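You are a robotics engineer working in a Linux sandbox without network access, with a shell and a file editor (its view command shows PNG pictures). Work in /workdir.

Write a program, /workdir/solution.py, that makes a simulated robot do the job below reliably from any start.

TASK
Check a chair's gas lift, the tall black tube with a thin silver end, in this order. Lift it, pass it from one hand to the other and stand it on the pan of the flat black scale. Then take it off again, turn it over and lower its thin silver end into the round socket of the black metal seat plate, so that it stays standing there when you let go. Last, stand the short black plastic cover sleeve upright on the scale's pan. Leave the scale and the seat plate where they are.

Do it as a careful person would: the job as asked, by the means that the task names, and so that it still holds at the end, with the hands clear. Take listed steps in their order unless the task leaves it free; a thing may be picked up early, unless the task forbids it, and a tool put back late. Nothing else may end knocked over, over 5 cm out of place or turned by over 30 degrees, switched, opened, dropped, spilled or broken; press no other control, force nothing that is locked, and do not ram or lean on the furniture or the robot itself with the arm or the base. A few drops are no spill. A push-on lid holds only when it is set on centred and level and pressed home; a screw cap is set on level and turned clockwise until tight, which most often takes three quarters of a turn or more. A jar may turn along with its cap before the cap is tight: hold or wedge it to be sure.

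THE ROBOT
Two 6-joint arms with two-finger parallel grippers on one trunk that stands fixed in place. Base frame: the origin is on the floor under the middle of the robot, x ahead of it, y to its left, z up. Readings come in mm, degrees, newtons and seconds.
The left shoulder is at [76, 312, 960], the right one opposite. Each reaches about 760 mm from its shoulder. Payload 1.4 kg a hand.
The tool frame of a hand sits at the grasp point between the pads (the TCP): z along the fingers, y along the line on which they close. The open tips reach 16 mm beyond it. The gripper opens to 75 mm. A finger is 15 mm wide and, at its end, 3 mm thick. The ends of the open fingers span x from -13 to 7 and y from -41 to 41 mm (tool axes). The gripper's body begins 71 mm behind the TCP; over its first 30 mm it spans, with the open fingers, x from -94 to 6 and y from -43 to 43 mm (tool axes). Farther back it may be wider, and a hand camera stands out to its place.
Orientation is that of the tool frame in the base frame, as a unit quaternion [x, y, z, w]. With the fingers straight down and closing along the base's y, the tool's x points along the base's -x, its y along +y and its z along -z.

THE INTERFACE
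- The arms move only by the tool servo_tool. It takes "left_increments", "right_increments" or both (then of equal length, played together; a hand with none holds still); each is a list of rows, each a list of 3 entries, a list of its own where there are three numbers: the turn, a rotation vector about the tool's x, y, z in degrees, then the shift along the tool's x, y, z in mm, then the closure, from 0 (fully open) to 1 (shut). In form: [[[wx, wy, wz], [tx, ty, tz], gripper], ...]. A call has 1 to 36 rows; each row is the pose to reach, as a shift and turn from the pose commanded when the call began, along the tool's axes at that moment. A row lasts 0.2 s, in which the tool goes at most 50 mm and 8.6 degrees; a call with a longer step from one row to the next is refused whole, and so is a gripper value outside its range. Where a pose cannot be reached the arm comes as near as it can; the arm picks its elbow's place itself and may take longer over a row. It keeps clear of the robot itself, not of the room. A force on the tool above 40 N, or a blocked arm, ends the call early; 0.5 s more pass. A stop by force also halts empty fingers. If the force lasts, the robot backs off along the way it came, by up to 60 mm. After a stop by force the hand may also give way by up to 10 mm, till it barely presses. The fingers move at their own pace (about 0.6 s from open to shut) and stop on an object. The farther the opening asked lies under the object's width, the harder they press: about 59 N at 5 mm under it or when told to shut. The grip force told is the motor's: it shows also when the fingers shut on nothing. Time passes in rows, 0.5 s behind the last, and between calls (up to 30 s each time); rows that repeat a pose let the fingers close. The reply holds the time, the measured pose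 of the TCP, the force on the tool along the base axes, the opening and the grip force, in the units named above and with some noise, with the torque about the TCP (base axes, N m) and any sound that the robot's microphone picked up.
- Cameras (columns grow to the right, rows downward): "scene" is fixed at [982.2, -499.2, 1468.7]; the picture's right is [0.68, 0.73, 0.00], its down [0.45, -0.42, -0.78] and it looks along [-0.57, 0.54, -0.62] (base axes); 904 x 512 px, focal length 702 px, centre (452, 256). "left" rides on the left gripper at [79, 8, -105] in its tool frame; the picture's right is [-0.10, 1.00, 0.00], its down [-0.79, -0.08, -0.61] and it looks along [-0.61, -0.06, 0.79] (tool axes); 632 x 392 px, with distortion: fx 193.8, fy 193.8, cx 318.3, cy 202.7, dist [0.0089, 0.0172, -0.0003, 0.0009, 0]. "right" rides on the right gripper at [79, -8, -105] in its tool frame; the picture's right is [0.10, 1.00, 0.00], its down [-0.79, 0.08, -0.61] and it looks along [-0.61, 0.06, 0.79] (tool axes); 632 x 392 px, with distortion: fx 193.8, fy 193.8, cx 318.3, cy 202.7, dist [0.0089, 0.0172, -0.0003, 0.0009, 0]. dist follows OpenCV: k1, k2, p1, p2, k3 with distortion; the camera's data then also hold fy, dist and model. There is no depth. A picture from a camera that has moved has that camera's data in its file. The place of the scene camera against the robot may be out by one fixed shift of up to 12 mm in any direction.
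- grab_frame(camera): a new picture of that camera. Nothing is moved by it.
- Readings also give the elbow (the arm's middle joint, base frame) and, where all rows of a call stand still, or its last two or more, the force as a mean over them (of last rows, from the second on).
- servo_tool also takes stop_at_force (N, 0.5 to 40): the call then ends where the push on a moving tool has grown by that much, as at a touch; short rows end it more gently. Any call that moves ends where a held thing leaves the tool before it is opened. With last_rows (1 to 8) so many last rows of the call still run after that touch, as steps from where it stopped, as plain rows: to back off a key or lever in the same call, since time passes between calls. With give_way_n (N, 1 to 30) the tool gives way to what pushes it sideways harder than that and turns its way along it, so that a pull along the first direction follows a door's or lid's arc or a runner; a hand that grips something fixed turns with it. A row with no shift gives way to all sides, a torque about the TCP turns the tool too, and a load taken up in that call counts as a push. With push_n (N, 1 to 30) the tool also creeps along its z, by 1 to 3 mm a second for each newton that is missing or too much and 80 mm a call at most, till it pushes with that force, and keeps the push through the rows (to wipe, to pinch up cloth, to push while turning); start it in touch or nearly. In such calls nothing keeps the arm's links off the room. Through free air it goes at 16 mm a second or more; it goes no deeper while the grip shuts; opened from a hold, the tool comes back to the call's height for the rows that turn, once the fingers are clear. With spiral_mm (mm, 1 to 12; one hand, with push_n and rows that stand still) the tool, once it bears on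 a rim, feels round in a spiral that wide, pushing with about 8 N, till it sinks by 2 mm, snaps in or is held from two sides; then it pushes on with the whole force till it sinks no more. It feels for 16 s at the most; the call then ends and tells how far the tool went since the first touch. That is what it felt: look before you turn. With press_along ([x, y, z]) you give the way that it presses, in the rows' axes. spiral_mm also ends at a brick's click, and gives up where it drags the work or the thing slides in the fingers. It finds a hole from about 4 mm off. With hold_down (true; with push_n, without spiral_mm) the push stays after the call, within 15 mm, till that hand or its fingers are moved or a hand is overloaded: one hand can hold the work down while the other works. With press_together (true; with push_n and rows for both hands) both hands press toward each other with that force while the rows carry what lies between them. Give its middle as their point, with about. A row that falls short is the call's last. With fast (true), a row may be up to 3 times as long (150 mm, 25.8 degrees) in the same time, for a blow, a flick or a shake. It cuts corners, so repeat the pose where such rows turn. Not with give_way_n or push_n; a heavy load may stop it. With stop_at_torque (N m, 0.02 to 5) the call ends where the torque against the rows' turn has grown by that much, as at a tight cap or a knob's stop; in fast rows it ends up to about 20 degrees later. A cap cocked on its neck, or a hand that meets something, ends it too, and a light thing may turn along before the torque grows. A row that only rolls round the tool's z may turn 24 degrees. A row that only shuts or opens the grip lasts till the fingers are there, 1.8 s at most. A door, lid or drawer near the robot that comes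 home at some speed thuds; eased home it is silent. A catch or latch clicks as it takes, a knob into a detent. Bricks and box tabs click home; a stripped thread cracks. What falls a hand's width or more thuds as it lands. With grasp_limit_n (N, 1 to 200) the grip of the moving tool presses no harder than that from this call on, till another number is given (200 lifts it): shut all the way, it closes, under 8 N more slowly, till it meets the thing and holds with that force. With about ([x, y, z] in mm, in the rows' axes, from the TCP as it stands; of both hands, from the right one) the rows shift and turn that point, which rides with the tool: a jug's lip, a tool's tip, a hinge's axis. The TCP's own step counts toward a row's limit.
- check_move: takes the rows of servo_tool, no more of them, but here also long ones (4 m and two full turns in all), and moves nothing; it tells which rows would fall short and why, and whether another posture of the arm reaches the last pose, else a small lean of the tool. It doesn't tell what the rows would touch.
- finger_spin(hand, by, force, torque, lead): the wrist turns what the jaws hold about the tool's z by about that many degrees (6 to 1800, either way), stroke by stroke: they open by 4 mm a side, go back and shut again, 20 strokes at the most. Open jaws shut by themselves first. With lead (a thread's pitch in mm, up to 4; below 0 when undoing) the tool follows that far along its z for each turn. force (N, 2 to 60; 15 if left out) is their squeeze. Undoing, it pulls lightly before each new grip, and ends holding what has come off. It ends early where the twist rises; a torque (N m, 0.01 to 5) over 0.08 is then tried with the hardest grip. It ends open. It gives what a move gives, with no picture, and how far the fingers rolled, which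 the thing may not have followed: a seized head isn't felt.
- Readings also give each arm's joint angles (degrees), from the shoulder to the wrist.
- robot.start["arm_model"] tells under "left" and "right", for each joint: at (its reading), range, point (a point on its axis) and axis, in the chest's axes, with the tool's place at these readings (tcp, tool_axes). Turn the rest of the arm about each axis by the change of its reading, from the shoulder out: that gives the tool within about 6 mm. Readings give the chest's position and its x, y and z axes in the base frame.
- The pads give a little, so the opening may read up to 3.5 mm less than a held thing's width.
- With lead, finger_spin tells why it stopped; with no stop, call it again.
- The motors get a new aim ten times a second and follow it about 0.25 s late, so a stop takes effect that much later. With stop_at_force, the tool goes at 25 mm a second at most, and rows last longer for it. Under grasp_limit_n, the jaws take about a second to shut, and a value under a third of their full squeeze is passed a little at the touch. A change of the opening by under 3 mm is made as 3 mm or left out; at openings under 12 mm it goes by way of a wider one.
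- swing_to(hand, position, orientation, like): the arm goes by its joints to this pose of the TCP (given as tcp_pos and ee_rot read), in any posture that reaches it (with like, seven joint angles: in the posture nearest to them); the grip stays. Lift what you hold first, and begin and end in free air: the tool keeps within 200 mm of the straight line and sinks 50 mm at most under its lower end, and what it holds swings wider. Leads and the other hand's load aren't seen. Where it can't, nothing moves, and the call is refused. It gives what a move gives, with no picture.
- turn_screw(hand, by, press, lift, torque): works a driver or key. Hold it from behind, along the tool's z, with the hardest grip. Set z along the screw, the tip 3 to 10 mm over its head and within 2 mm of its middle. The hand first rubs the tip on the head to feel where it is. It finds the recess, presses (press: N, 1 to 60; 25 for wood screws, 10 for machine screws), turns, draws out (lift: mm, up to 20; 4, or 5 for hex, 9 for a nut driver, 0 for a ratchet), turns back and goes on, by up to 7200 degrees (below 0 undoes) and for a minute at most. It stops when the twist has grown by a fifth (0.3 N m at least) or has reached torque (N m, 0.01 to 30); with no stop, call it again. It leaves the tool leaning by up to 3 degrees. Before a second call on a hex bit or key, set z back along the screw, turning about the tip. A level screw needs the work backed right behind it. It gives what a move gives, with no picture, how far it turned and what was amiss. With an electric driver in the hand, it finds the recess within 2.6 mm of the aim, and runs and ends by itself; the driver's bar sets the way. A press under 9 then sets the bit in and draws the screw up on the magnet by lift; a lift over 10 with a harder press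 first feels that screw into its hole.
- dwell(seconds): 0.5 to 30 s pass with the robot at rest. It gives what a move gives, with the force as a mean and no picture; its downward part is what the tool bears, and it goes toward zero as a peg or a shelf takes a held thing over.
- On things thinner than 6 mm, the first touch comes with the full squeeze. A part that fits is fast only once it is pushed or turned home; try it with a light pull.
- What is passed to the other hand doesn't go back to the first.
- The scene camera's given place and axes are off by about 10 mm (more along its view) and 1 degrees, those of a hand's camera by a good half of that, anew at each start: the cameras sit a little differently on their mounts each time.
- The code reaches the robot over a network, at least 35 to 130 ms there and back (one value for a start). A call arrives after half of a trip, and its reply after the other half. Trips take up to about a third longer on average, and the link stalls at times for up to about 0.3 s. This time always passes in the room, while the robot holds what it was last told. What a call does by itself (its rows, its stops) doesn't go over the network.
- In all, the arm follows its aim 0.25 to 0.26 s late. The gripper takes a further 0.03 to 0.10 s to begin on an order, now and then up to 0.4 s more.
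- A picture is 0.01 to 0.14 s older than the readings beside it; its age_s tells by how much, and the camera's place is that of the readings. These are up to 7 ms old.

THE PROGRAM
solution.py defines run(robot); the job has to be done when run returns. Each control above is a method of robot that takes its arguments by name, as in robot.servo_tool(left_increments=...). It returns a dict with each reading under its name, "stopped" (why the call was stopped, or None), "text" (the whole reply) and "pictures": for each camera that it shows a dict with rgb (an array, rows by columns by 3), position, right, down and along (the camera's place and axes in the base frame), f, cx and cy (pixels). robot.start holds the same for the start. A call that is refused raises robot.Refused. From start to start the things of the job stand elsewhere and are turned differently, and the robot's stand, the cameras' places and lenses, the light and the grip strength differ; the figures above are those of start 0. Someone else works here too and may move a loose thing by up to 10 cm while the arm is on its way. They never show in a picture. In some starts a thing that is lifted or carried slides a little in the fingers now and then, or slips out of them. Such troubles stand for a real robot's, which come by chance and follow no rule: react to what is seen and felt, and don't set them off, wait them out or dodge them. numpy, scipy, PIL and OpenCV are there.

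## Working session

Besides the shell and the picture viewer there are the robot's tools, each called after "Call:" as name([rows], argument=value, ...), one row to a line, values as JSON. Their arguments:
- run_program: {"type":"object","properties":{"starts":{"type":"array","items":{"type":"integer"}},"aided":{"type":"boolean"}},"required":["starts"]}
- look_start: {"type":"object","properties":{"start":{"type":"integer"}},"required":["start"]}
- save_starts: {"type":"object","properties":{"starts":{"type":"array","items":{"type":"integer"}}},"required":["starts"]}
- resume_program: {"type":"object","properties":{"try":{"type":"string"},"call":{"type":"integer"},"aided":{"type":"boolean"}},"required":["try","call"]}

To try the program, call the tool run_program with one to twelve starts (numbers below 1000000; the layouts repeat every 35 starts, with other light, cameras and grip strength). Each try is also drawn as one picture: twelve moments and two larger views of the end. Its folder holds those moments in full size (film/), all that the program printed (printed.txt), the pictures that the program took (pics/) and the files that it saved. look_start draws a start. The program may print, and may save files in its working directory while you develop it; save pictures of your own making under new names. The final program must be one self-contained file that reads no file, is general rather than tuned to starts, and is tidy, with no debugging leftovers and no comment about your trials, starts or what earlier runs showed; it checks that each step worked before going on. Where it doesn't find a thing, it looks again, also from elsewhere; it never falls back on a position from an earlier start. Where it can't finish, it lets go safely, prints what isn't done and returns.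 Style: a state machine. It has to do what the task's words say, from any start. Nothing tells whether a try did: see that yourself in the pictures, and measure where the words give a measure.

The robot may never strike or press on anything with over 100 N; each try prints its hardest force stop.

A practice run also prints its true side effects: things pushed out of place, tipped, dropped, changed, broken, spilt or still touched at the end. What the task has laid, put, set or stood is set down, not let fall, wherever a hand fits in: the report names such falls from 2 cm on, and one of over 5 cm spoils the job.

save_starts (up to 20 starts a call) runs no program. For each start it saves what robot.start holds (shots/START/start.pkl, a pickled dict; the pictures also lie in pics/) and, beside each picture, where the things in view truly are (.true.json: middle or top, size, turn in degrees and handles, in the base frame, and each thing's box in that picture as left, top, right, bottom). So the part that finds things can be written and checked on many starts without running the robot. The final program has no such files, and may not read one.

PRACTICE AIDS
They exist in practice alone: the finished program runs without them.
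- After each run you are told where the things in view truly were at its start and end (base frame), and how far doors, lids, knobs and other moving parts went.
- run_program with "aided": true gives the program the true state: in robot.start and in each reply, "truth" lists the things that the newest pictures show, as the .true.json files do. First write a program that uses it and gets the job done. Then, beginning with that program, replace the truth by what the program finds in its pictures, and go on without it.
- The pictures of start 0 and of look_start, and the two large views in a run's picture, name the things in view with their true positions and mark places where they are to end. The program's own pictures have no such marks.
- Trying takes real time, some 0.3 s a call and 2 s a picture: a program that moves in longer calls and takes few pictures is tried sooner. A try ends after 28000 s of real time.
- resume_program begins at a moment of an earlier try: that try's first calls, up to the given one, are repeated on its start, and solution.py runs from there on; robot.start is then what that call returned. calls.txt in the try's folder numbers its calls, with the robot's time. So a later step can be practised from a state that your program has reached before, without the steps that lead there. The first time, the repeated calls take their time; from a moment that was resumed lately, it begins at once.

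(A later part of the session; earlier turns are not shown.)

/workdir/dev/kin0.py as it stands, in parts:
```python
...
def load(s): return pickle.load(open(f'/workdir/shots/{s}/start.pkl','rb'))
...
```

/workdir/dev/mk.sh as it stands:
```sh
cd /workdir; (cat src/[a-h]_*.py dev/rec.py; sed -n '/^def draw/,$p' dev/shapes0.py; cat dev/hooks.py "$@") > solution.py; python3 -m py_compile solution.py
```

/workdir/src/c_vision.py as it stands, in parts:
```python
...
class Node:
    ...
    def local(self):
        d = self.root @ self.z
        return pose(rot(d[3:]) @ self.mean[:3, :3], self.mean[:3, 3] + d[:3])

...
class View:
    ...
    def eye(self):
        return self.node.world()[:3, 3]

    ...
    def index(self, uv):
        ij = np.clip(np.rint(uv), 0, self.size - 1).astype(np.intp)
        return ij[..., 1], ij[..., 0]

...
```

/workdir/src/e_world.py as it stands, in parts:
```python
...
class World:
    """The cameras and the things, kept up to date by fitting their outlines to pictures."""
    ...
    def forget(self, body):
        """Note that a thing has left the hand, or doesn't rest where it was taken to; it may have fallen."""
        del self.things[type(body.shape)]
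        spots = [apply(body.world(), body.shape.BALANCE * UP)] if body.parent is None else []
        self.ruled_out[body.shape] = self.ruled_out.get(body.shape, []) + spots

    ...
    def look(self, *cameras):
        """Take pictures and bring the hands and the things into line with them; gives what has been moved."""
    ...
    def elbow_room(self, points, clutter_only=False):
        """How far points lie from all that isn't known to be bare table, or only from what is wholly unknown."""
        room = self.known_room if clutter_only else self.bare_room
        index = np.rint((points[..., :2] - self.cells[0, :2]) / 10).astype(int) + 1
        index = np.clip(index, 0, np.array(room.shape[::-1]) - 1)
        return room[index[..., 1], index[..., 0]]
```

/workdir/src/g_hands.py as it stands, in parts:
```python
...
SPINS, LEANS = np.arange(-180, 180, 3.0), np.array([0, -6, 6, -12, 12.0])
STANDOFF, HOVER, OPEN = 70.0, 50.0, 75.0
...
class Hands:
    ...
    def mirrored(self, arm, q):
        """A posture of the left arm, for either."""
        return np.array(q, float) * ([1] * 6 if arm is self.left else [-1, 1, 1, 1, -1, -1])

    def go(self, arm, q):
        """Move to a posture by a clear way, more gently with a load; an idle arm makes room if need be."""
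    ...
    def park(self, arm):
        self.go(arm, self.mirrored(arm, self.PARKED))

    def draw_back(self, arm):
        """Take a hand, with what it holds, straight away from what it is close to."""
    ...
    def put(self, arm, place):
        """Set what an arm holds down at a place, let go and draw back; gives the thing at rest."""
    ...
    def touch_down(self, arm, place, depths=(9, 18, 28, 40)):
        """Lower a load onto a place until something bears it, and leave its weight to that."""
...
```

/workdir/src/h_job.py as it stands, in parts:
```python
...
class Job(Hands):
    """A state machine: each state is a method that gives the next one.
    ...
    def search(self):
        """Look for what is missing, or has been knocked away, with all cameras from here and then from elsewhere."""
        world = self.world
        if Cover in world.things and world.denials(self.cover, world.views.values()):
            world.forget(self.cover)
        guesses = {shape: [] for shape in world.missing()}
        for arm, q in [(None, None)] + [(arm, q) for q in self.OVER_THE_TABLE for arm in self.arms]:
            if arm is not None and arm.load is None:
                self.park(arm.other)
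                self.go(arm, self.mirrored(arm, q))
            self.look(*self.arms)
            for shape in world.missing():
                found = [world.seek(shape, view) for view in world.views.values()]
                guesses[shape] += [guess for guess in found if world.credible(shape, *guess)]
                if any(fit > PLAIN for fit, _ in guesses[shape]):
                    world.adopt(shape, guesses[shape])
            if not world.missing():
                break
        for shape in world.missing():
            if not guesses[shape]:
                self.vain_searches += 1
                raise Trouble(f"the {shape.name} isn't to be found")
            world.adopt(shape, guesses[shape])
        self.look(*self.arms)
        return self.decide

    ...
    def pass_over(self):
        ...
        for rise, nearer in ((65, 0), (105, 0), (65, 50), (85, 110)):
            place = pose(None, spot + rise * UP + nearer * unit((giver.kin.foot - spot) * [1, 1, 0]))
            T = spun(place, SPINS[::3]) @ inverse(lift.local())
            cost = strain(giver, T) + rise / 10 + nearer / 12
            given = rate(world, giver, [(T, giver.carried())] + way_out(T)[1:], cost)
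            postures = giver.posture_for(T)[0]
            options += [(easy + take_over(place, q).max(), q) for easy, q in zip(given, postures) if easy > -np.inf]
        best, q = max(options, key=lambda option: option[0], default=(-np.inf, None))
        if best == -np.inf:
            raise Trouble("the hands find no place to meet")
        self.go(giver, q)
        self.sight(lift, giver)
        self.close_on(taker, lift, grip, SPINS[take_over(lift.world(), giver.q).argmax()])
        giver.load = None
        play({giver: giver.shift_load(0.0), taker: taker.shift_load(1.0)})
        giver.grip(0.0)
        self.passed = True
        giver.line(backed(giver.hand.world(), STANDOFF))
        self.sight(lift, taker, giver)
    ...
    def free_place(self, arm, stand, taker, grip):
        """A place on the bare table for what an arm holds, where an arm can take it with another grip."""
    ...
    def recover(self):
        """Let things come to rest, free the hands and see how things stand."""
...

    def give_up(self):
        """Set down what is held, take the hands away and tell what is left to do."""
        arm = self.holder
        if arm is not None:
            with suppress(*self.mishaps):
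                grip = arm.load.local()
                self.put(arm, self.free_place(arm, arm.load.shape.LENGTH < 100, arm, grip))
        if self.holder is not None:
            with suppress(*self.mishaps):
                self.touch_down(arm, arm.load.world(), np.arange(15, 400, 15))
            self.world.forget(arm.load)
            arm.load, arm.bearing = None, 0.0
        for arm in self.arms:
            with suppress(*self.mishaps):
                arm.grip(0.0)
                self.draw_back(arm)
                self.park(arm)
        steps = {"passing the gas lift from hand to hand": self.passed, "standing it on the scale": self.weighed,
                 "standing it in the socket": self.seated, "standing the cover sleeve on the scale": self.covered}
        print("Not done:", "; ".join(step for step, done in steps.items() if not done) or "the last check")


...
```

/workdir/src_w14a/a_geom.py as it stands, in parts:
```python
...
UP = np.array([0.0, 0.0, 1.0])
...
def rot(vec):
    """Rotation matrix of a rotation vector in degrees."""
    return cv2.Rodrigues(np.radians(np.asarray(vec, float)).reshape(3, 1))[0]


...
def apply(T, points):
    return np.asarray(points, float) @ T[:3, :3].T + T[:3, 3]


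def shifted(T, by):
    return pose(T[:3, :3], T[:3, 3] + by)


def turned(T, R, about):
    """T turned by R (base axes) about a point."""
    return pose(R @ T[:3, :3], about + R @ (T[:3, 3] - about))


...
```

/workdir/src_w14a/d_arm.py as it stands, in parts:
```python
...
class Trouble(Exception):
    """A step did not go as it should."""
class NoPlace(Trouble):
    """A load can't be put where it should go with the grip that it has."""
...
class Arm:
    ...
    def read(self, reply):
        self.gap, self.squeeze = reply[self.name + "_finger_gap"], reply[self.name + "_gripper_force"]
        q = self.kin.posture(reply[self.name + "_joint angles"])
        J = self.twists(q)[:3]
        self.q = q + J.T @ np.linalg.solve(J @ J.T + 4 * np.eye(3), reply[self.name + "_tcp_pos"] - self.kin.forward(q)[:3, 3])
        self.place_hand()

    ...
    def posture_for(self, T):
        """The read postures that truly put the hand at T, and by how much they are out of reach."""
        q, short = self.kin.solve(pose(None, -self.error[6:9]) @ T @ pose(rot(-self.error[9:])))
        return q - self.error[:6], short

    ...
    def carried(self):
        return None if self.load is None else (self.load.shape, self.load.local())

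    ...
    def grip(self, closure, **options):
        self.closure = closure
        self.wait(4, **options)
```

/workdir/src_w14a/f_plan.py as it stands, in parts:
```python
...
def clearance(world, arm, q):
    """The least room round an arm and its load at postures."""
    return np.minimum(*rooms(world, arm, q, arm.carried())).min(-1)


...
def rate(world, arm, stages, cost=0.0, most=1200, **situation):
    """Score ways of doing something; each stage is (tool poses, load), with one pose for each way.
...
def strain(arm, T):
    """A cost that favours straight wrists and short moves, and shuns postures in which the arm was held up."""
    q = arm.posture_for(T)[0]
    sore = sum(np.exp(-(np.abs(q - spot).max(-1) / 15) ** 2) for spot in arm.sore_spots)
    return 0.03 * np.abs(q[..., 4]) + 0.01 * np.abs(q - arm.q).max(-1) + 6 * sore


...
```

```bash
cd /workdir && cp dev/final_049.py solution.py; grep -v "^  find" runs/051_start276/dbg.txt | cut -c1-200 | sed -n '14,75p'; echo ...; tail -32 runs/051_start276/dbg.txt | cut -c1-220
```

```text
  13 go l 1 [-24, -18, 26, 31, 2, -3] [-0.2 1.2 -1.4][0.2 0.2 0.2]
  L15 sl se:91/85 sc:94/98 ga:95/90 co:98/- | [428.7 142.3 860.0] t0.0 err [0.7 -0.7 0.0] 0 0.7s
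  16 go l 1 [-24, -18, 37, 19, 1, -3] [-0.3 -0.2 3.4][0.1 -0.0 -0.1]
  L18 sl se:90/89 sc:93/98 ga:95/94 co:98/- | [428.8 142.1 860.0] t0.0 err [0.8 -0.9 0.0] 0 0.7s
  19 line l [-1.4 0.4 -3.8][0.1 0.3 -0.1]
  L21 sl se:90/87 sc:93/96 ga:95/92 co:98/- | [428.7 142.1 860.0] t0.0 err [0.7 -0.9 0.0] 0 0.7s
  22 line l [0.3 -0.4 -1.1][-0.1 0.1 0.1]
  L24 sl se:90/85 sc:93/94 ga:95/91 co:98/- | [428.7 142.1 860.0] t0.0 err [0.7 -0.9 0.0] 0 0.7s
  25 grip l 1.0 27.1
  27 line l [1.4 -0.3 -1.6][-0.1 -0.0 0.0]
  L29 sl se:91/84 sc:93/91 ga:90/93 co:98/- | [430.2 140.8 908.3] t0.1 err [1.2 -1.2 0.3] 0 s234 dip40 dep7 1.2s
Trouble in pass_over: INJECTED: sleeve hidden
STATE recover 29 t 47.1
  31 insist l swing_to None [0.1 2.7 3.0 7.8 -0.1 0.1]
  32 line l [-0.7 -0.0 -2.8][0.1 0.2 -0.0]
  L35 slr se:90/82/93 sc:93/96/- ga:85/92/- | [429.5 140.6 956.6] t0.1 err [0.5 -1.4 0.6] 0 s233 dip40 dep7 1.6s
STATE check_load 35 t 55.0
  L38 slr se:90/82/93 sc:93/98/- ga:86/92/- | [429.4 140.6 956.6] t0.1 err [0.4 -1.4 0.6] 0 s234 dip40 dep7 1.5s
STATE search 38 t 55.0
  L41 slr se:90/82/93 sc:93/98/- ga:86/93/- | [429.5 140.6 956.7] t0.2 err [0.5 -1.4 0.7] 0 s234 dip40 dep7 1.5s
  L44 slr se:90/83/92 sc:93/98/- ga:85/92/- | [429.6 140.5 956.8] t0.2 err [0.6 -1.5 0.8] 0 s234 dip40 dep7 1.5s
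  46 go l 4 [42, -15, 0, 85, 0, 0] [-5.5 -4.6 -0.6][-1.4 1.6 -0.1]
  47 go r 1 [12, 8, -10, 85, 0, 0] [-0.6 -0.4 0.2][0.3 0.4 0.1]
  reconsidered
  L50 slr se:91/-/96 sc:93/-/97 ga:90/86/- | [196.3 423.5 1005.1] t7.2 err [-0.7 0.5 -0.9] 7 s233 dip67 dep8 2.8s
  L53 slr se:91/-/96 sc:93/-/97 ga:90/87/- | [196.4 423.5 1005.2] t7.1 err [-0.6 0.5 -0.8] 7 s232 dip67 dep9 1.4s
  54 go l 1 [42, -15, 0, 85, 0, 0] [1.1 0.2 0.9][0.1 -0.1 0.1]
  55 go r 1 [-24, 12, -12, 85, 0, 0] [0.3 -0.3 -0.4][-0.3 0.1 -0.1]
  L58 slr se:90/-/94 sc:94/-/97 ga:90/89/- | [205.8 430.8 1006.8] t4.8 err [-0.2 -0.2 -0.2] 4 s232 dip67 dep9 1.4s
  L61 slr se:90/-/94 sc:94/-/97 ga:90/88/- | [205.7 430.9 1006.9] t4.8 err [-0.3 -0.1 -0.1] 4 s232 dip67 dep9 1.3s
  62 go r 1 [0, 30, -38, 85, 0, 0] [-1.4 -0.6 0.9][0.2 0.3 -0.2]
  L65 slr se:90/-/93 sc:94/-/80 ga:90/89/- | [205.7 431.0 1006.9] t4.7 err [-0.3 -0.0 -0.1] 4 s232 dip67 dep9 1.4s
  L68 slr se:91/-/94 sc:94/-/79 ga:90/90/- | [205.6 431.1 1006.9] t4.7 err [-0.4 0.1 -0.1] 4 s232 dip67 dep9 1.3s
  69 go r 1 [-55, 0, -10, 85, 0, 0] [-0.7 -0.3 0.3][-0.6 -0.1 0.1]
  L72 slr se:91/-/98 sc:93/-/- ga:90/89/- | [205.6 431.3 1006.8] t4.6 err [-0.4 0.3 -0.2] 4 s232 dip67 dep9 1.0s
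Trouble in search: the cover sleeve isn't to be found
STATE recover 72 t 106.0
  74 insist l swing_to None [-0.1 1.4 2.1 0.9 -0.3 -0.2]
  L77 slr se:91/-/98 sc:93/-/- ga:90/90/- | [205.7 431.6 1006.9] t4.6 err [-0.3 0.6 -0.1] 4 s232 dip67 dep9 0.9s
STATE check_load 77 t 110.1
  L80 slr se:91/-/98 sc:92/-/- ga:91/90/- | [205.7 431.8 1006.8] t4.5 err [-0.3 0.8 -1.2] 4 s232 dip67 dep9 1.0s
STATE pass_over 80 t 110.1
  81 go r 1 [-42, -15, 0, 85, 0, 0] [1.1 0.2 1.1][-0.1 -0.3 0.1]
Trouble in pass_over: the hands find no place to meet
STATE recover 81 t 116.1
  83 insist l swing_to None [-0.1 1.3 2.1 1.0 -0.4 -0.2]
  L86 slr se:91/-/92 sc:93/-/- ga:91/88/- | [205.8 432.5 1007.8] t4.3 err [-1.2 0.5 -0.2] 4 s232 dip67 dep9 1.0s
STATE check_load 86 t 119.2
  L89 slr se:91/-/93 sc:92/-/- ga:92/88/- | [205.8 432.6 1007.7] t4.3 err [-1.2 0.6 -0.3] 4 s231 dip67 dep9 1.0s
STATE pass_over 89 t 119.2
Trouble in pass_over: the hands find no place to meet
STATE recover 89 t 119.2
  91 insist l swing_to None [-0.1 1.3 2.2 1.0 -0.4 -0.2]
  L94 slr se:91/-/93 sc:92/-/- ga:92/87/- | [206.0 433.0 1007.7] t4.3 err [-1.0 1.0 -1.3] 4 s231 dip68 dep9 1.0s
STATE check_load 94 t 124.8
  L97 slr se:91/-/93 sc:92/-/- ga:92/87/- | [205.9 433.1 1007.7] t4.3 err [-1.1 1.1 -1.3] 4 s231 dip68 dep9 1.0s
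STATE pass_over 97 t 124.8
Trouble in pass_over: the hands find no place to meet
STATE recover 97 t 124.8
  99 insist l swing_to None [-0.1 1.4 2.1 1.1 -0.4 -0.2]
  L102 slr se:91/-/93 sc:92/-/- ga:91/87/- | [206.2 433.2 1007.9] t4.2 err [-0.8 1.2 -1.1] 4 s231 dip68 dep9 1.0s
STATE check_load 102 t 130.5
...
  L206 slr se:91/-/93 sc:92/-/- ga:93/87/- | [208.4 439.1 1014.9] t3.4 err [-2.6 3.1 -3.1] 2 s231 dip68 dep8 1.0s
STATE check_load 206 t 202.1
  L209 slr se:91/-/93 sc:92/-/- ga:93/87/- | [208.4 439.2 1014.9] t3.4 err [-2.6 3.2 -3.1] 2 s231 dip68 dep8 1.0s
STATE pass_over 209 t 202.1
Trouble in pass_over: the hands find no place to meet
STATE give_up 209 t 202.1
  210 line l [-0.3 -0.2 3.0][0.3 -0.3 -0.2]
  211 line l [0.3 1.5 2.5][0.6 -0.4 0.1]
  212 line l [0.5 0.6 3.6][0.6 -0.7 -0.1]
  213 line l [0.4 1.3 3.4][0.6 -0.5 -0.1]
  214 line l [0.2 1.1 2.9][0.6 -0.7 -0.2]
  215 line l [-0.0 0.9 2.9][0.8 -0.6 -0.0]
  216 line l [1.4 1.2 2.3][0.4 -0.4 -0.3]
  217 line l [1.1 1.4 3.7][0.9 -0.6 -0.0]
  218 line l [1.1 2.1 1.7][0.3 -0.3 0.3]
  219 line l [1.4 1.2 3.6][0.7 -0.6 -0.2]
  220 line l [1.2 2.6 3.4][0.4 -0.4 0.1]
  221 line l [1.9 1.9 1.7][0.4 -0.3 -0.2]
  222 line l [1.9 1.3 1.5][0.4 -0.3 -0.3]
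  223 line l [1.3 2.3 2.4][0.3 -0.4 0.1]
  224 line l [1.7 2.1 1.9][0.4 -0.3 -0.0]
  225 line l [1.9 2.2 2.7][0.5 -0.5 -0.1]
  226 line l [1.9 2.2 1.4][0.4 -0.3 -0.0]
  227 line l [1.6 1.4 2.5][0.5 -0.7 -0.1]
  228 line l [1.8 2.2 2.2][0.5 -0.5 0.0]
  229 line l [2.4 2.4 2.0][0.6 -0.5 0.0]
  230 line l [2.5 2.5 3.7][0.3 -0.4 -0.0]
  232 grip l 0.0 74.6
  234 grip r 0.0 75.0
Not done: passing the gas lift from hand to hand; standing it on the scale; standing it in the socket; standing the cover sleeve on the scale
  left law [10.0 10.1 10.0 9.7 10.0 10.0 1.3 1.0 3.1 2.9 1.6 1.4 0.6 0.7 0.7 0.4 0.3 0.5 0.9 -1.9 -5.5 1.2 -1.2 0.2] err [-0.5 -0.3 0.3 1.2 2.4 1.1 6.7 -3.0 -6.4 -0.2 0.2 0.0]
  right law [10.0 10.0 10.0 10.0 10.0 10.0 2.8 0.2 0.4 0.3 0.2 0.3 0.6 0.6 0.6 0.3 0.3 0.5 -0.6 0.7 0.8 1.0 0.5 -0.5] err [-0.2 -0.4 0.4 -2.0 1.4 -1.6 -8.1 -3.6 -2.3 -0.7 0.1 0.1]
```

View /workdir/runs/051_start276/film.png

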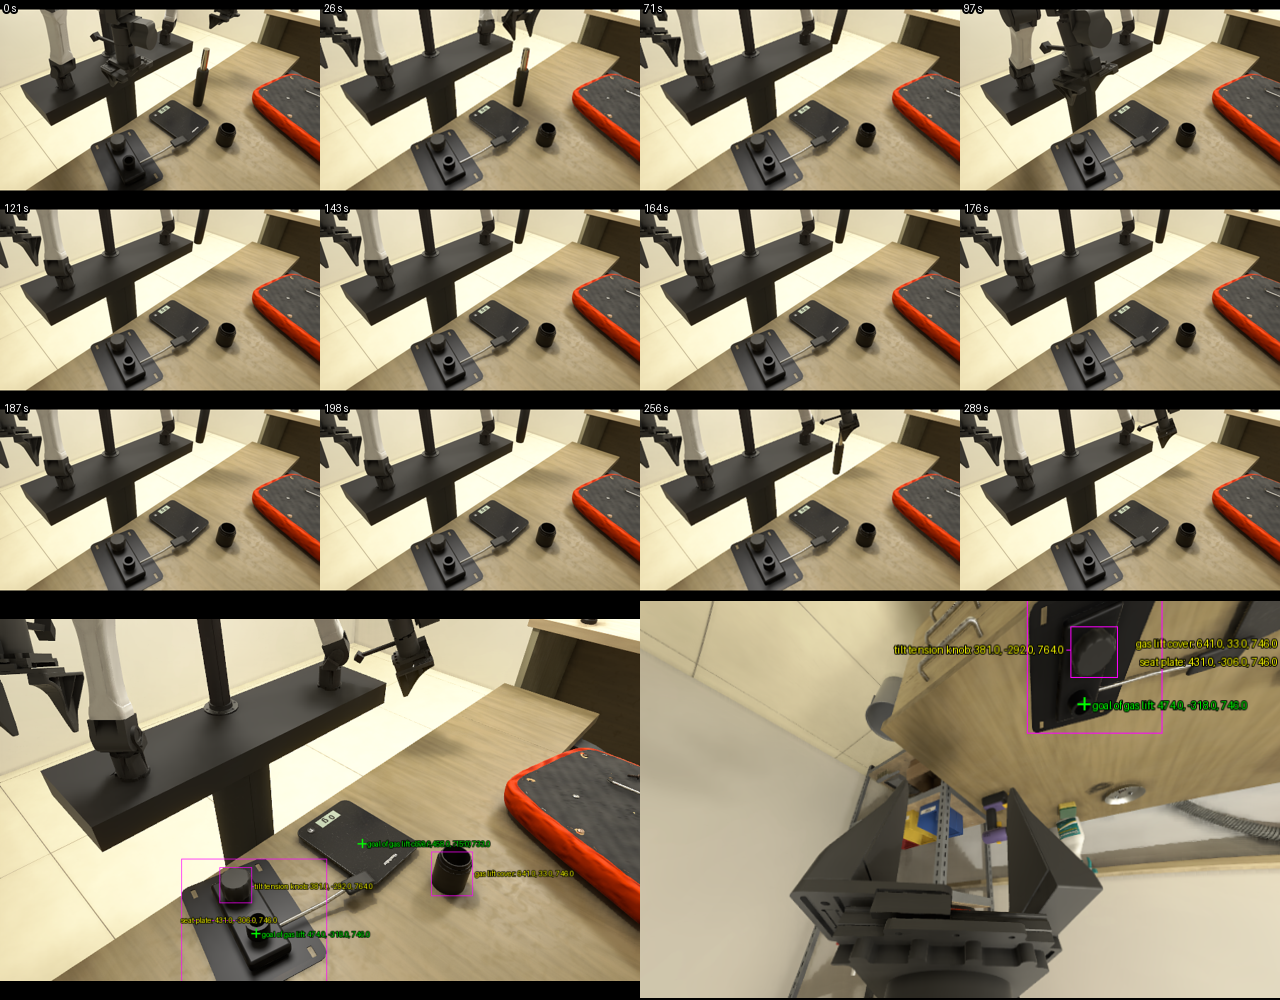

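```bash
cd /workdir && python3 - <<'E'
def sub(f,a,b):
    s=open(f).read(); assert s.count(a)==1,(f,a,s.count(a)); open(f,'w').write(s.replace(a,b))
h='src/h_job.py'
sub(h,'''        for arm, q in [(None, None)] + [(arm, q) for q in self.OVER_THE_TABLE for arm in self.arms]:
            if arm is not None and arm.load is None:
                self.park(arm.other)
                self.go(arm, self.mirrored(arm, q))
            self.look(*self.arms)
''','''        stations = [(arm, self.mirrored(arm, q)) for q in self.OVER_THE_TABLE for arm in self.arms]
        if self.holder is not None:
            stations = [(arm, q) for arm, q in stations if arm.load is None and clearance(world, arm, q) > 30]
        for arm, q in [(None, None)] + stations:
            if arm is not None:
                if self.holder is None:
                    self.park(arm.other)
                self.go(arm, q)
            self.look(*self.arms)
''')
sub(h,'''        if best == -np.inf:
            raise Trouble("the hands find no place to meet")
''','''        if best == -np.inf:
            return self.stand_aside
''')
s=open(h).read()
a=s.index('    def give_up(self):'); b=s.index('        steps = {"passing')
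s=s[:a]+'''    def lower_anyhow(self, arm):
        """Carry a load, turned as it is, over the nearest bare table and lower it until it rests."""
        world, body = self.world, arm.load
        shifts = (world.cells[world.elbow_room(world.cells) > 90] - apply(body.world(), body.shape.BALANCE * UP)) * [1, 1, 0]
        T = np.array([shifted(arm.hand.world(), shift) for shift in shifts])
        score = rate(world, arm, [(T, arm.carried())], np.linalg.norm(shifts, axis=1) / 20)
        if not np.isfinite(score).any():
            raise NoPlace(f"the {arm.name} arm reaches no bare table")
        self.go(arm, arm.posture_for(T[score.argmax()])[0])
        self.touch_down(arm, body.world(), np.arange(15, 400, 15))
        world.forget(body)
        arm.load = None

    def give_up(self):
        """Set down what is held, take the hands away and tell what is left to do; what nothing bears stays held."""
        def stand(arm):
            self.put(arm, self.free_place(arm, True, arm, arm.load.local()))

        def lay(arm):
            self.put(arm, self.free_place(arm, False, arm, arm.load.local()))

        for set_down in (stand, lay, self.lower_anyhow):
            with suppress(*self.mishaps):
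                self.recover()
            if self.holder is None:
                break
            with suppress(*self.mishaps):
                set_down(self.holder)
        for arm in self.arms:
            if arm.load is None:
                with suppress(*self.mishaps):
                    arm.grip(0.0)
                    self.draw_back(arm)
                    self.park(arm)
'''+s[b:]
open(h,'w').write(s)
E
cat > dev/hide.py <<'E'

# ---- practice only: one made-up trouble for each of some layouts
_seek=World.seek; _pass=Job.pass_over; _insert=Job.insert; _done=[False]; _hidden=[False]
def _case(job):
    p=job.world.things[Scale].world()[:2,3]
    return min({'swivel':(440,-15),'hide':(396,90),'quit':(440,-56),'anyhow':(487,-10),'quit_late':(473,-10)}.items(),key=lambda kv:np.linalg.norm(p-kv[1]))[0]
def _x_pass(job):
    if not _done[0] and _case(job) in('swivel','hide','quit','anyhow'):
        _done[0]=True; case=_case(job)
        if case=='hide': _hidden[0]=True; job.world.forget(job.cover)
        else: job.draw_back(job.left); job.park(job.left); job.look(*job.arms)
        if case in('quit','anyhow'): job.MOST_TROUBLES=0
        if case=='anyhow':
            def no(*a): raise NoPlace('INJECTED')
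            job.free_place=no
        raise Trouble('INJECTED '+case)
    return _pass(job)
_x_pass.__name__='pass_over'; Job.pass_over=_x_pass
def _x_insert(job):
    if _case(job)=='quit_late': job.MOST_TROUBLES=0; raise Trouble('INJECTED quit_late')
    return _insert(job)
_x_insert.__name__='insert'; Job.insert=_x_insert
def _x_seek(W,shape,view):
    if _hidden[0] and isinstance(shape,Cover) and not _job[0].seated: return 0.0,np.eye(4)
    return _seek(W,shape,view)
World.seek=_x_seek
E
sh dev/mk.sh dev/hide.py
```

```text
(no output)
```

Call:
run_program(starts=[276,283,277,278,284], aided=true)

```text
start 276: the program ran to its end; ended at 598 s after 316 calls; force stops 0; side effects: none; picture: runs/052_start276/film.png
truly, at the start (base frame, mm): gas lift middle [428.0, 143.0, 860.0], turned -81.0 degrees; parts scale pan top [458.0, -15.0, 733.0], turned -90.0 degrees; gas lift socket top [474.0, -318.0, 746.0], turned 74.0 degrees; gas lift cover middle [641.0, 33.0, 746.0], turned -25.0 degrees; tilt tension knob middle [381.0, -292.0, 764.0], turned to 0.0 degrees (shut 0.0, open 720.0); parts scale tare button middle [354.0, -70.0, 734.0], slid to -0.0 (shut 0.0, open 2.0); seat plate middle [431.0, -306.0, 746.0], turned 74.0 degrees; height lever middle [523.0, -144.0, 746.0], turned to -0.0 degrees (shut 0.0, open 6.0); parts scale middle [440.0, -15.0, 724.0], turned -90.0 degrees
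truly, at the end (base frame, mm): gas lift middle [475.0, -318.0, 890.0], turned 140.0 degrees; gas lift socket top [475.0, -318.0, 746.0], turned 74.0 degrees; gas lift cover middle [467.0, -23.0, 764.0], turned -18.0 degrees; tilt tension knob middle [381.0, -292.0, 764.0], turned to 0.0 degrees (shut 0.0, open 720.0); seat plate middle [431.0, -306.0, 746.0], turned 74.0 degrees
truly, parts that move: tilt tension knob turns from 0 (shut) to 720 (open) degrees: 0 at the start, 0 to 0 on the way, 0 at the end; parts scale tare button slides from 0 (shut) to 2 (open) mm: -0 at the start, -0 to -0 on the way, -0 at the end; height lever turns from 0 (shut) to 6 (open) degrees: -0 at the start, -0 to -0 on the way, -0 at the end; inner sleeve of the cover slides from 0 (shut) to 46 (open) mm: -0 at the start, -0 to 0.1 on the way, -0 at the end; middle sleeve of the cover slides from 0 (shut) to 46 (open) mm: -0 at the start, -0 to 3.5 on the way, 2.5 at the end; pack release turns from 0 (shut) to 12 (open) degrees: -0 at the start, -0 to -0 on the way, -0 at the end; top drawer slides from 0 (shut) to 380 (open) mm: 0 at the start, 0 to 0 on the way, 0 at the end; driver bit turns from 0 (shut) to 360 (open) degrees: -0 at the start, -0 to -0 on the way, -0 at the end
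Trouble in pass_over: INJECTED swivel
Trouble in take_lift: stopped in row 6 (right hand): the held thing left the tool; the commanded pose is now t
Trouble in take_lift: stopped in row 9 (right hand): the held thing left the tool; the commanded pose is now t
Trouble in stand_cover: stopped in row 7 (left hand): the held thing left the tool; the commanded pose is now 
OK

start 283: the program ran to its end; ended at 382 s after 217 calls; force stops 0; side effects: none; picture: runs/052_start283/film.png
truly, at the start (base frame, mm): gas lift middle [360.0, 245.0, 860.0], turned -178.0 degrees; parts scale pan top [414.0, 90.0, 733.0], turned -90.0 degrees; gas lift socket top [397.0, -220.0, 746.0], turned -32.0 degrees; gas lift cover middle [610.0, 151.0, 746.0], turned -88.0 degrees; parts scale tare button middle [310.0, 35.0, 734.0], slid to -0.0 (shut 0.0, open 2.0); tilt tension knob middle [449.0, -138.0, 764.0], turned to 0.0 degrees (shut 0.0, open 720.0); seat plate middle [421.0, -182.0, 746.0], turned -32.0 degrees; parts scale middle [396.0, 90.0, 724.0], turned -90.0 degrees
truly, at the end (base frame, mm): gas lift middle [397.0, -220.0, 891.0], turned -58.0 degrees; parts scale pan top [414.0, 90.0, 733.0], turned -90.0 degrees; gas lift socket top [397.0, -220.0, 746.0], turned -32.0 degrees; gas lift cover middle [424.0, 84.0, 764.0], turned -106.0 degrees
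truly, parts that move: parts scale tare button slides from 0 (shut) to 2 (open) mm: -0 at the start, -0 to -0 on the way, -0 at the end; tilt tension knob turns from 0 (shut) to 720 (open) degrees: 0 at the start, 0 to 0 on the way, 0 at the end; height lever turns from 0 (shut) to 6 (open) degrees: -0 at the start, -0 to -0 on the way, -0 at the end; inner sleeve of the cover slides from 0 (shut) to 46 (open) mm: -0 at the start, -0 to -0 on the way, -0 at the end; middle sleeve of the cover slides from 0 (shut) to 46 (open) mm: -0 at the start, -0 to -0 on the way, -0 at the end; driver bit turns from 0 (shut) to 360 (open) degrees: -0 at the start, -0 to -0 on the way, -0 at the end; pack release turns from 0 (shut) to 12 (open) degrees: -0 at the start, -0 to -0 on the way, -0 at the end; top drawer slides from 0 (shut) to 380 (open) mm: 0 at the start, 0 to 0 on the way, 0 at the end
Trouble in pass_over: INJECTED hide
Trouble in search: the cover sleeve isn't to be found
OK

start 277: the program ran to its end; ended at 109 s after 63 calls; force stops 0; side effects: none; picture: runs/052_start277/film.png
truly, at the start (base frame, mm): gas lift middle [502.0, 158.0, 860.0], turned -146.0 degrees; parts scale pan top [458.0, -56.0, 733.0], turned -90.0 degrees; gas lift socket top [413.0, -341.0, 746.0], turned -128.0 degrees; gas lift cover middle [608.0, -72.0, 746.0], turned -83.0 degrees; parts scale tare button middle [354.0, -111.0, 734.0], slid to -0.0 (shut 0.0, open 2.0); parts scale middle [440.0, -56.0, 724.0], turned -90.0 degrees; seat plate middle [448.0, -369.0, 746.0], turned -128.0 degrees; tilt tension knob middle [489.0, -401.0, 764.0], turned to 0.0 degrees (shut 0.0, open 720.0); inner sleeve of the cover middle [608.0, -72.0, 762.0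], slid to -0.0 (shut 0.0, open 46.0); middle sleeve of the cover middle [608.0, -72.0, 754.0], slid to -0.0 (shut 0.0, open 46.0); height lever middle [300.0, -484.0, 746.0], turned to -0.0 degrees (shut 0.0, open 6.0)
truly, at the end (base frame, mm): gas lift middle [435.0, 453.0, 860.0], turned -99.0 degrees; parts scale pan top [458.0, -56.0, 733.0], turned -90.0 degrees; gas lift socket top [413.0, -341.0, 746.0], turned -128.0 degrees; gas lift cover middle [608.0, -72.0, 746.0], turned -83.0 degrees; height lever middle [300.0, -484.0, 746.0], turned to -0.0 degrees (shut 0.0, open 6.0); tilt tension knob middle [489.0, -401.0, 764.0], turned to 0.0 degrees (shut 0.0, open 720.0); seat plate middle [448.0, -369.0, 746.0], turned -128.0 degrees
truly, parts that move: parts scale tare button slides from 0 (shut) to 2 (open) mm: -0 at the start, -0 to -0 on the way, -0 at the end; tilt tension knob turns from 0 (shut) to 720 (open) degrees: 0 at the start, 0 to 0 on the way, 0 at the end; inner sleeve of the cover slides from 0 (shut) to 46 (open) mm: -0 at the start, -0 to -0 on the way, -0 at the end; middle sleeve of the cover slides from 0 (shut) to 46 (open) mm: -0 at the start, -0 to -0 on the way, -0 at the end; height lever turns from 0 (shut) to 6 (open) degrees: -0 at the start, -0 to -0 on the way, -0 at the end
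Trouble in pass_over: INJECTED quit
Not done: passing the gas lift from hand to hand; standing it on the scale; standing it in the socket; standin

start 278: the program ran to its end; ended at 80 s after 51 calls; force stops 0; side effects: gas lift is still touched; picture: runs/052_start278/film.png
truly, at the start (base frame, mm): gas lift middle [506.0, 207.0, 860.0], turned -54.0 degrees; parts scale pan top [505.0, -10.0, 733.0], turned -90.0 degrees; gas lift socket top [422.0, -263.0, 746.0], turned -159.0 degrees; gas lift cover middle [682.0, -125.0, 746.0], turned 160.0 degrees; parts scale tare button middle [401.0, -65.0, 734.0], slid to -0.0 (shut 0.0, open 2.0); height lever middle [253.0, -329.0, 746.0], turned to -0.0 degrees (shut 0.0, open 6.0); parts scale middle [487.0, -10.0, 724.0], turned -90.0 degrees; seat plate middle [438.0, -305.0, 746.0], turned -159.0 degrees; tilt tension knob middle [457.0, -354.0, 764.0], turned to 0.0 degrees (shut 0.0, open 720.0)
truly, at the end (base frame, mm): gas lift middle [200.0, 427.0, 1004.0], turned 1.0 degrees; parts scale pan top [505.0, -10.0, 733.0], turned -90.0 degrees; gas lift socket top [422.0, -263.0, 746.0], turned -159.0 degrees; gas lift cover middle [682.0, -125.0, 746.0], turned 160.0 degrees; height lever middle [253.0, -329.0, 746.0], turned to -0.0 degrees (shut 0.0, open 6.0); tilt tension knob middle [457.0, -354.0, 764.0], turned to 0.0 degrees (shut 0.0, open 720.0); seat plate middle [438.0, -305.0, 746.0], turned -159.0 degrees
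truly, parts that move: parts scale tare button slides from 0 (shut) to 2 (open) mm: -0 at the start, -0 to -0 on the way, -0 at the end; height lever turns from 0 (shut) to 6 (open) degrees: -0 at the start, -0 to -0 on the way, -0 at the end; tilt tension knob turns from 0 (shut) to 720 (open) degrees: 0 at the start, 0 to 0 on the way, 0 at the end; inner sleeve of the cover slides from 0 (shut) to 46 (open) mm: -0 at the start, -0 to -0 on the way, -0 at the end; middle sleeve of the cover slides from 0 (shut) to 46 (open) mm: -0 at the start, -0 to -0 on the way, -0 at the end
Trouble in pass_over: INJECTED anyhow
Not done: passing the gas lift from hand to hand; standing it on the scale; standing it in the socket; standin

start 284: the program ran to its end; ended at 268 s after 140 calls; force stops 0; side effects: none; picture: runs/052_start284/film.png
truly, at the start (base frame, mm): gas lift middle [501.0, 252.0, 860.0], turned 164.0 degrees; parts scale pan top [491.0, -10.0, 733.0], turned -90.0 degrees; gas lift socket top [459.0, -319.0, 746.0], turned 20.0 degrees; gas lift cover middle [693.0, 29.0, 746.0], turned 67.0 degrees; tilt tension knob middle [427.0, -228.0, 764.0], turned to 0.0 degrees (shut 0.0, open 720.0); parts scale tare button middle [387.0, -65.0, 734.0], slid to -0.0 (shut 0.0, open 2.0); seat plate middle [444.0, -277.0, 746.0], turned 20.0 degrees; parts scale middle [473.0, -10.0, 724.0], turned -90.0 degrees; height lever middle [630.0, -259.0, 746.0], turned to -0.0 degrees (shut 0.0, open 6.0)
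truly, at the end (base frame, mm): gas lift middle [462.0, -563.0, 740.0], turned -30.0 degrees; parts scale pan top [491.0, -10.0, 733.0], turned -90.0 degrees; gas lift socket top [459.0, -319.0, 746.0], turned 20.0 degrees; gas lift cover middle [693.0, 29.0, 746.0], turned 67.0 degrees; tilt tension knob middle [427.0, -228.0, 764.0], turned to 0.0 degrees (shut 0.0, open 720.0)
truly, parts that move: tilt tension knob turns from 0 (shut) to 720 (open) degrees: 0 at the start, 0 to 0 on the way, 0 at the end; parts scale tare button slides from 0 (shut) to 2 (open) mm: -0 at the start, -0 to -0 on the way, -0 at the end; height lever turns from 0 (shut) to 6 (open) degrees: -0 at the start, -0 to -0 on the way, -0 at the end; inner sleeve of the cover slides from 0 (shut) to 46 (open) mm: -0 at the start, -0 to -0 on the way, -0 at the end; middle sleeve of the cover slides from 0 (shut) to 46 (open) mm: -0 at the start, -0 to -0 on the way, -0 at the end; driver bit turns from 0 (shut) to 360 (open) degrees: -0 at the start, -0 to -0 on the way, -0 at the end; top drawer slides from 0 (shut) to 380 (open) mm: 0 at the start, 0 to 0 on the way, 0 at the end; pack release turns from 0 (shut) to 12 (open) degrees: -0 at the start, -0 to -0 on the way, -0 at the end
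Trouble in insert: INJECTED quit_late
Not done: standing it in the socket; standing the cover sleeve on the scale
```

```bash
cd /workdir && tail -22 runs/052_start278/dbg.txt | cut -c1-180; python3 - <<'E'
def sub(f,a,b):
    s=open(f).read(); assert s.count(a)==1,(f,a,s.count(a)); open(f,'w').write(s.replace(a,b))
sub('src/h_job.py','''        """Carry a load, turned as it is, over the nearest bare table and lower it until it rests."""
        world, body = self.world, arm.load
        shifts = (world.cells[world.elbow_room(world.cells) > 90] - apply(body.world(), body.shape.BALANCE * UP)) * [1, 1, 0]
        T = np.array([shifted(arm.hand.world(), shift) for shift in shifts])
        score = rate(world, arm, [(T, arm.carried())], np.linalg.norm(shifts, axis=1) / 20)
''','''        """Carry a load, leaning as it does, over the bare table and lower it until it rests."""
        world, body = self.world, arm.load
        middle = apply(body.world(), body.shape.BALANCE * UP)
        spots = world.cells[world.elbow_room(world.cells) > 70][::7] + (body.shape.LENGTH / 2 + HOVER) * UP
        hands = [turned(arm.hand.world(), rot(spin * UP), middle) for spin in SPINS[::3]]
        T = np.array([shifted(hand, spot - middle) for spot in spots for hand in hands])
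        score = rate(world, arm, [(T, arm.carried())], strain(arm, T))
''')
E
sh dev/mk.sh dev/hide.py
```

```text
  25 grip l 1.0 26.7
  27 line l [0.6 -1.0 -0.7][-0.0 -0.2 -0.1]
  L29 sl se:97/- sc:97/97 ga:97/94 co:97/96 | [507.6 206.7 908.1] t0.2 err [-0.4 0.7 0.1] 0 s238 dip39 dep9 1.0s
  30 line l [-0.9 0.6 -1.6][-0.0 0.2 0.0]
  32 go l 3 [42, -15, 0, 85, 0, 0] [-7.1 -5.3 -1.9][-1.4 1.6 -0.1]
  reconsidered
  L35 slr se:97/-/95 sc:97/-/- ga:96/89/- co:97/-/96 | [200.9 425.0 1004.8] t6.0 err [1.9 -1.0 1.8] 6 s235 dip66 dep9 2.9s
Trouble in pass_over: INJECTED anyhow
STATE give_up 35 t 61.2
STATE recover 35 t 61.2
  37 insist l swing_to None [-0.2 1.3 2.0 0.6 0.4 0.1]
  L40 slr se:96/-/95 sc:97/-/- ga:95/92/- co:97/-/96 | [201.9 425.2 1004.7] t5.6 err [2.9 -1.8 1.7] 6 s235 dip67 dep9 1.4s
STATE recover 40 t 67.3
  42 insist l swing_to None [-0.0 1.2 2.1 0.7 0.3 0.1]
  L45 slr se:97/-/95 sc:97/-/- ga:96/92/- co:97/-/96 | [202.4 425.3 1004.9] t5.4 err [2.4 -1.7 1.9] 5 s235 dip67 dep10 1.4s
STATE recover 45 t 72.0
  47 insist l swing_to None [0.0 1.2 2.1 0.7 0.2 0.1]
  L50 slr se:97/-/95 sc:97/-/- ga:96/91/- co:97/-/95 | [202.8 425.4 1005.3] t5.2 err [2.8 -1.6 1.3] 5 s235 dip67 dep10 1.4s
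  51 grip r 0.0 75.1
Not done: passing the gas lift from hand to hand; standing it on the scale; standing it in the socket; standing the cover sleeve on the scale
  left law [10.0 10.0 10.2 9.7 10.0 10.0 0.8 0.4 2.6 2.8 1.9 1.6 0.6 0.7 0.7 0.4 0.4 0.5 0.3 -0.8 -4.9 -0.6 0.1 -0.1] err [0.3 0.6 0.3 -1.0 -0.7 -1.5 -3.0 -1.0 2.7 -0.2 0.1 -0.0]
  right law [10.0 10.0 10.0 10.0 10.0 10.0 1.6 0.2 1.7 0.5 1.8 1.1 0.6 0.7 0.6 0.3 0.4 0.5 0.7 1.1 -0.3 -0.0 0.4 0.4] err [0.1 0.1 0.1 1.7 -0.2 -4.0 3.3 2.8 -3.4 -0.3 0.0 -0.1]
```

Call:
run_program(starts=[278], aided=true)

```text
start 278: the program ran to its end; ended at 120 s after 62 calls; force stops 0; side effects: none; picture: runs/053_start278/film.png
truly, at the start (base frame, mm): gas lift middle [506.0, 207.0, 860.0], turned -54.0 degrees; parts scale pan top [505.0, -10.0, 733.0], turned -90.0 degrees; gas lift socket top [422.0, -263.0, 746.0], turned -159.0 degrees; gas lift cover middle [682.0, -125.0, 746.0], turned 160.0 degrees; parts scale tare button middle [401.0, -65.0, 734.0], slid to -0.0 (shut 0.0, open 2.0); height lever middle [253.0, -329.0, 746.0], turned to -0.0 degrees (shut 0.0, open 6.0); parts scale middle [487.0, -10.0, 724.0], turned -90.0 degrees; seat plate middle [438.0, -305.0, 746.0], turned -159.0 degrees; tilt tension knob middle [457.0, -354.0, 764.0], turned to 0.0 degrees (shut 0.0, open 720.0)
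truly, at the end (base frame, mm): gas lift middle [451.0, 303.0, 860.0], turned -35.0 degrees; parts scale pan top [505.0, -10.0, 733.0], turned -90.0 degrees; gas lift socket top [422.0, -263.0, 746.0], turned -159.0 degrees; gas lift cover middle [682.0, -125.0, 746.0], turned 160.0 degrees; height lever middle [253.0, -329.0, 746.0], turned to -0.0 degrees (shut 0.0, open 6.0); tilt tension knob middle [457.0, -354.0, 764.0], turned to 0.0 degrees (shut 0.0, open 720.0); seat plate middle [438.0, -305.0, 746.0], turned -159.0 degrees
truly, parts that move: parts scale tare button slides from 0 (shut) to 2 (open) mm: -0 at the start, -0 to -0 on the way, -0 at the end; height lever turns from 0 (shut) to 6 (open) degrees: -0 at the start, -0 to -0 on the way, -0 at the end; tilt tension knob turns from 0 (shut) to 720 (open) degrees: 0 at the start, 0 to 0 on the way, 0 at the end; inner sleeve of the cover slides from 0 (shut) to 46 (open) mm: -0 at the start, -0 to -0 on the way, -0 at the end; middle sleeve of the cover slides from 0 (shut) to 46 (open) mm: -0 at the start, -0 to -0 on the way, -0 at the end
Trouble in pass_over: INJECTED anyhow
Not done: passing the gas lift from hand to hand; standing it on the scale; standing it in the socket; standin
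```

```bash
cd /workdir && cat src/[a-h]_*.py > solution.py && python3 -m py_compile solution.py && cp solution.py dev/final_054.py && mkdir -p src_w14b && cp src/*.py src_w14b/ && wc -l solution.py && awk 'length>130' solution.py | wc -l && grep -n "print(" solution.py; grep -n -i "truth\|open(\|pickle\|imwrite\|INJECT" solution.py; python3 -m pyflakes solution.py 2>&1 | head; diff dev/final_049.py solution.py | grep '^[<>]' | wc -l; head -30 solution.py; tail -8 solution.py
```

```text
2463 solution.py
0
1965:                print(f"Trouble in {state.__name__}: {trouble}")
1968:                return print("The gas lift is weighed and stands in the socket; the cover sleeve stands on the scale.")
2459:        print("Not done:", "; ".join(step for step, done in steps.items() if not done) or "the last check")
python3.13: No module named pyflakes
111
import re
from contextlib import contextmanager, suppress

import cv2
import numpy as np
from scipy.spatial.transform import Rotation

UP = np.array([0.0, 0.0, 1.0])


# ---------------------------------------------------------------- geometry

def unit(v):
    v = np.asarray(v, float)
    return v / np.maximum(np.linalg.norm(v, axis=-1, keepdims=True), 1e-12)


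def rot(vec):
    """Rotation matrix of a rotation vector in degrees."""
    return cv2.Rodrigues(np.radians(np.asarray(vec, float)).reshape(3, 1))[0]


def rotvec(R):
    """Rotation vector, in degrees, of a rotation matrix."""
    return np.degrees(Rotation.from_matrix(R).as_rotvec())


def turn_about(axis, angle):
    """Rotation matrices about a base axis (0, 1, 2) for an array of angles in degrees."""
    a = np.radians(np.asarray(angle, float))
                    self.park(arm)
        steps = {"passing the gas lift from hand to hand": self.passed, "standing it on the scale": self.weighed,
                 "standing it in the socket": self.seated, "standing the cover sleeve on the scale": self.covered}
        print("Not done:", "; ".join(step for step, done in steps.items() if not done) or "the last check")


def run(robot):
    Job(robot).run()
```

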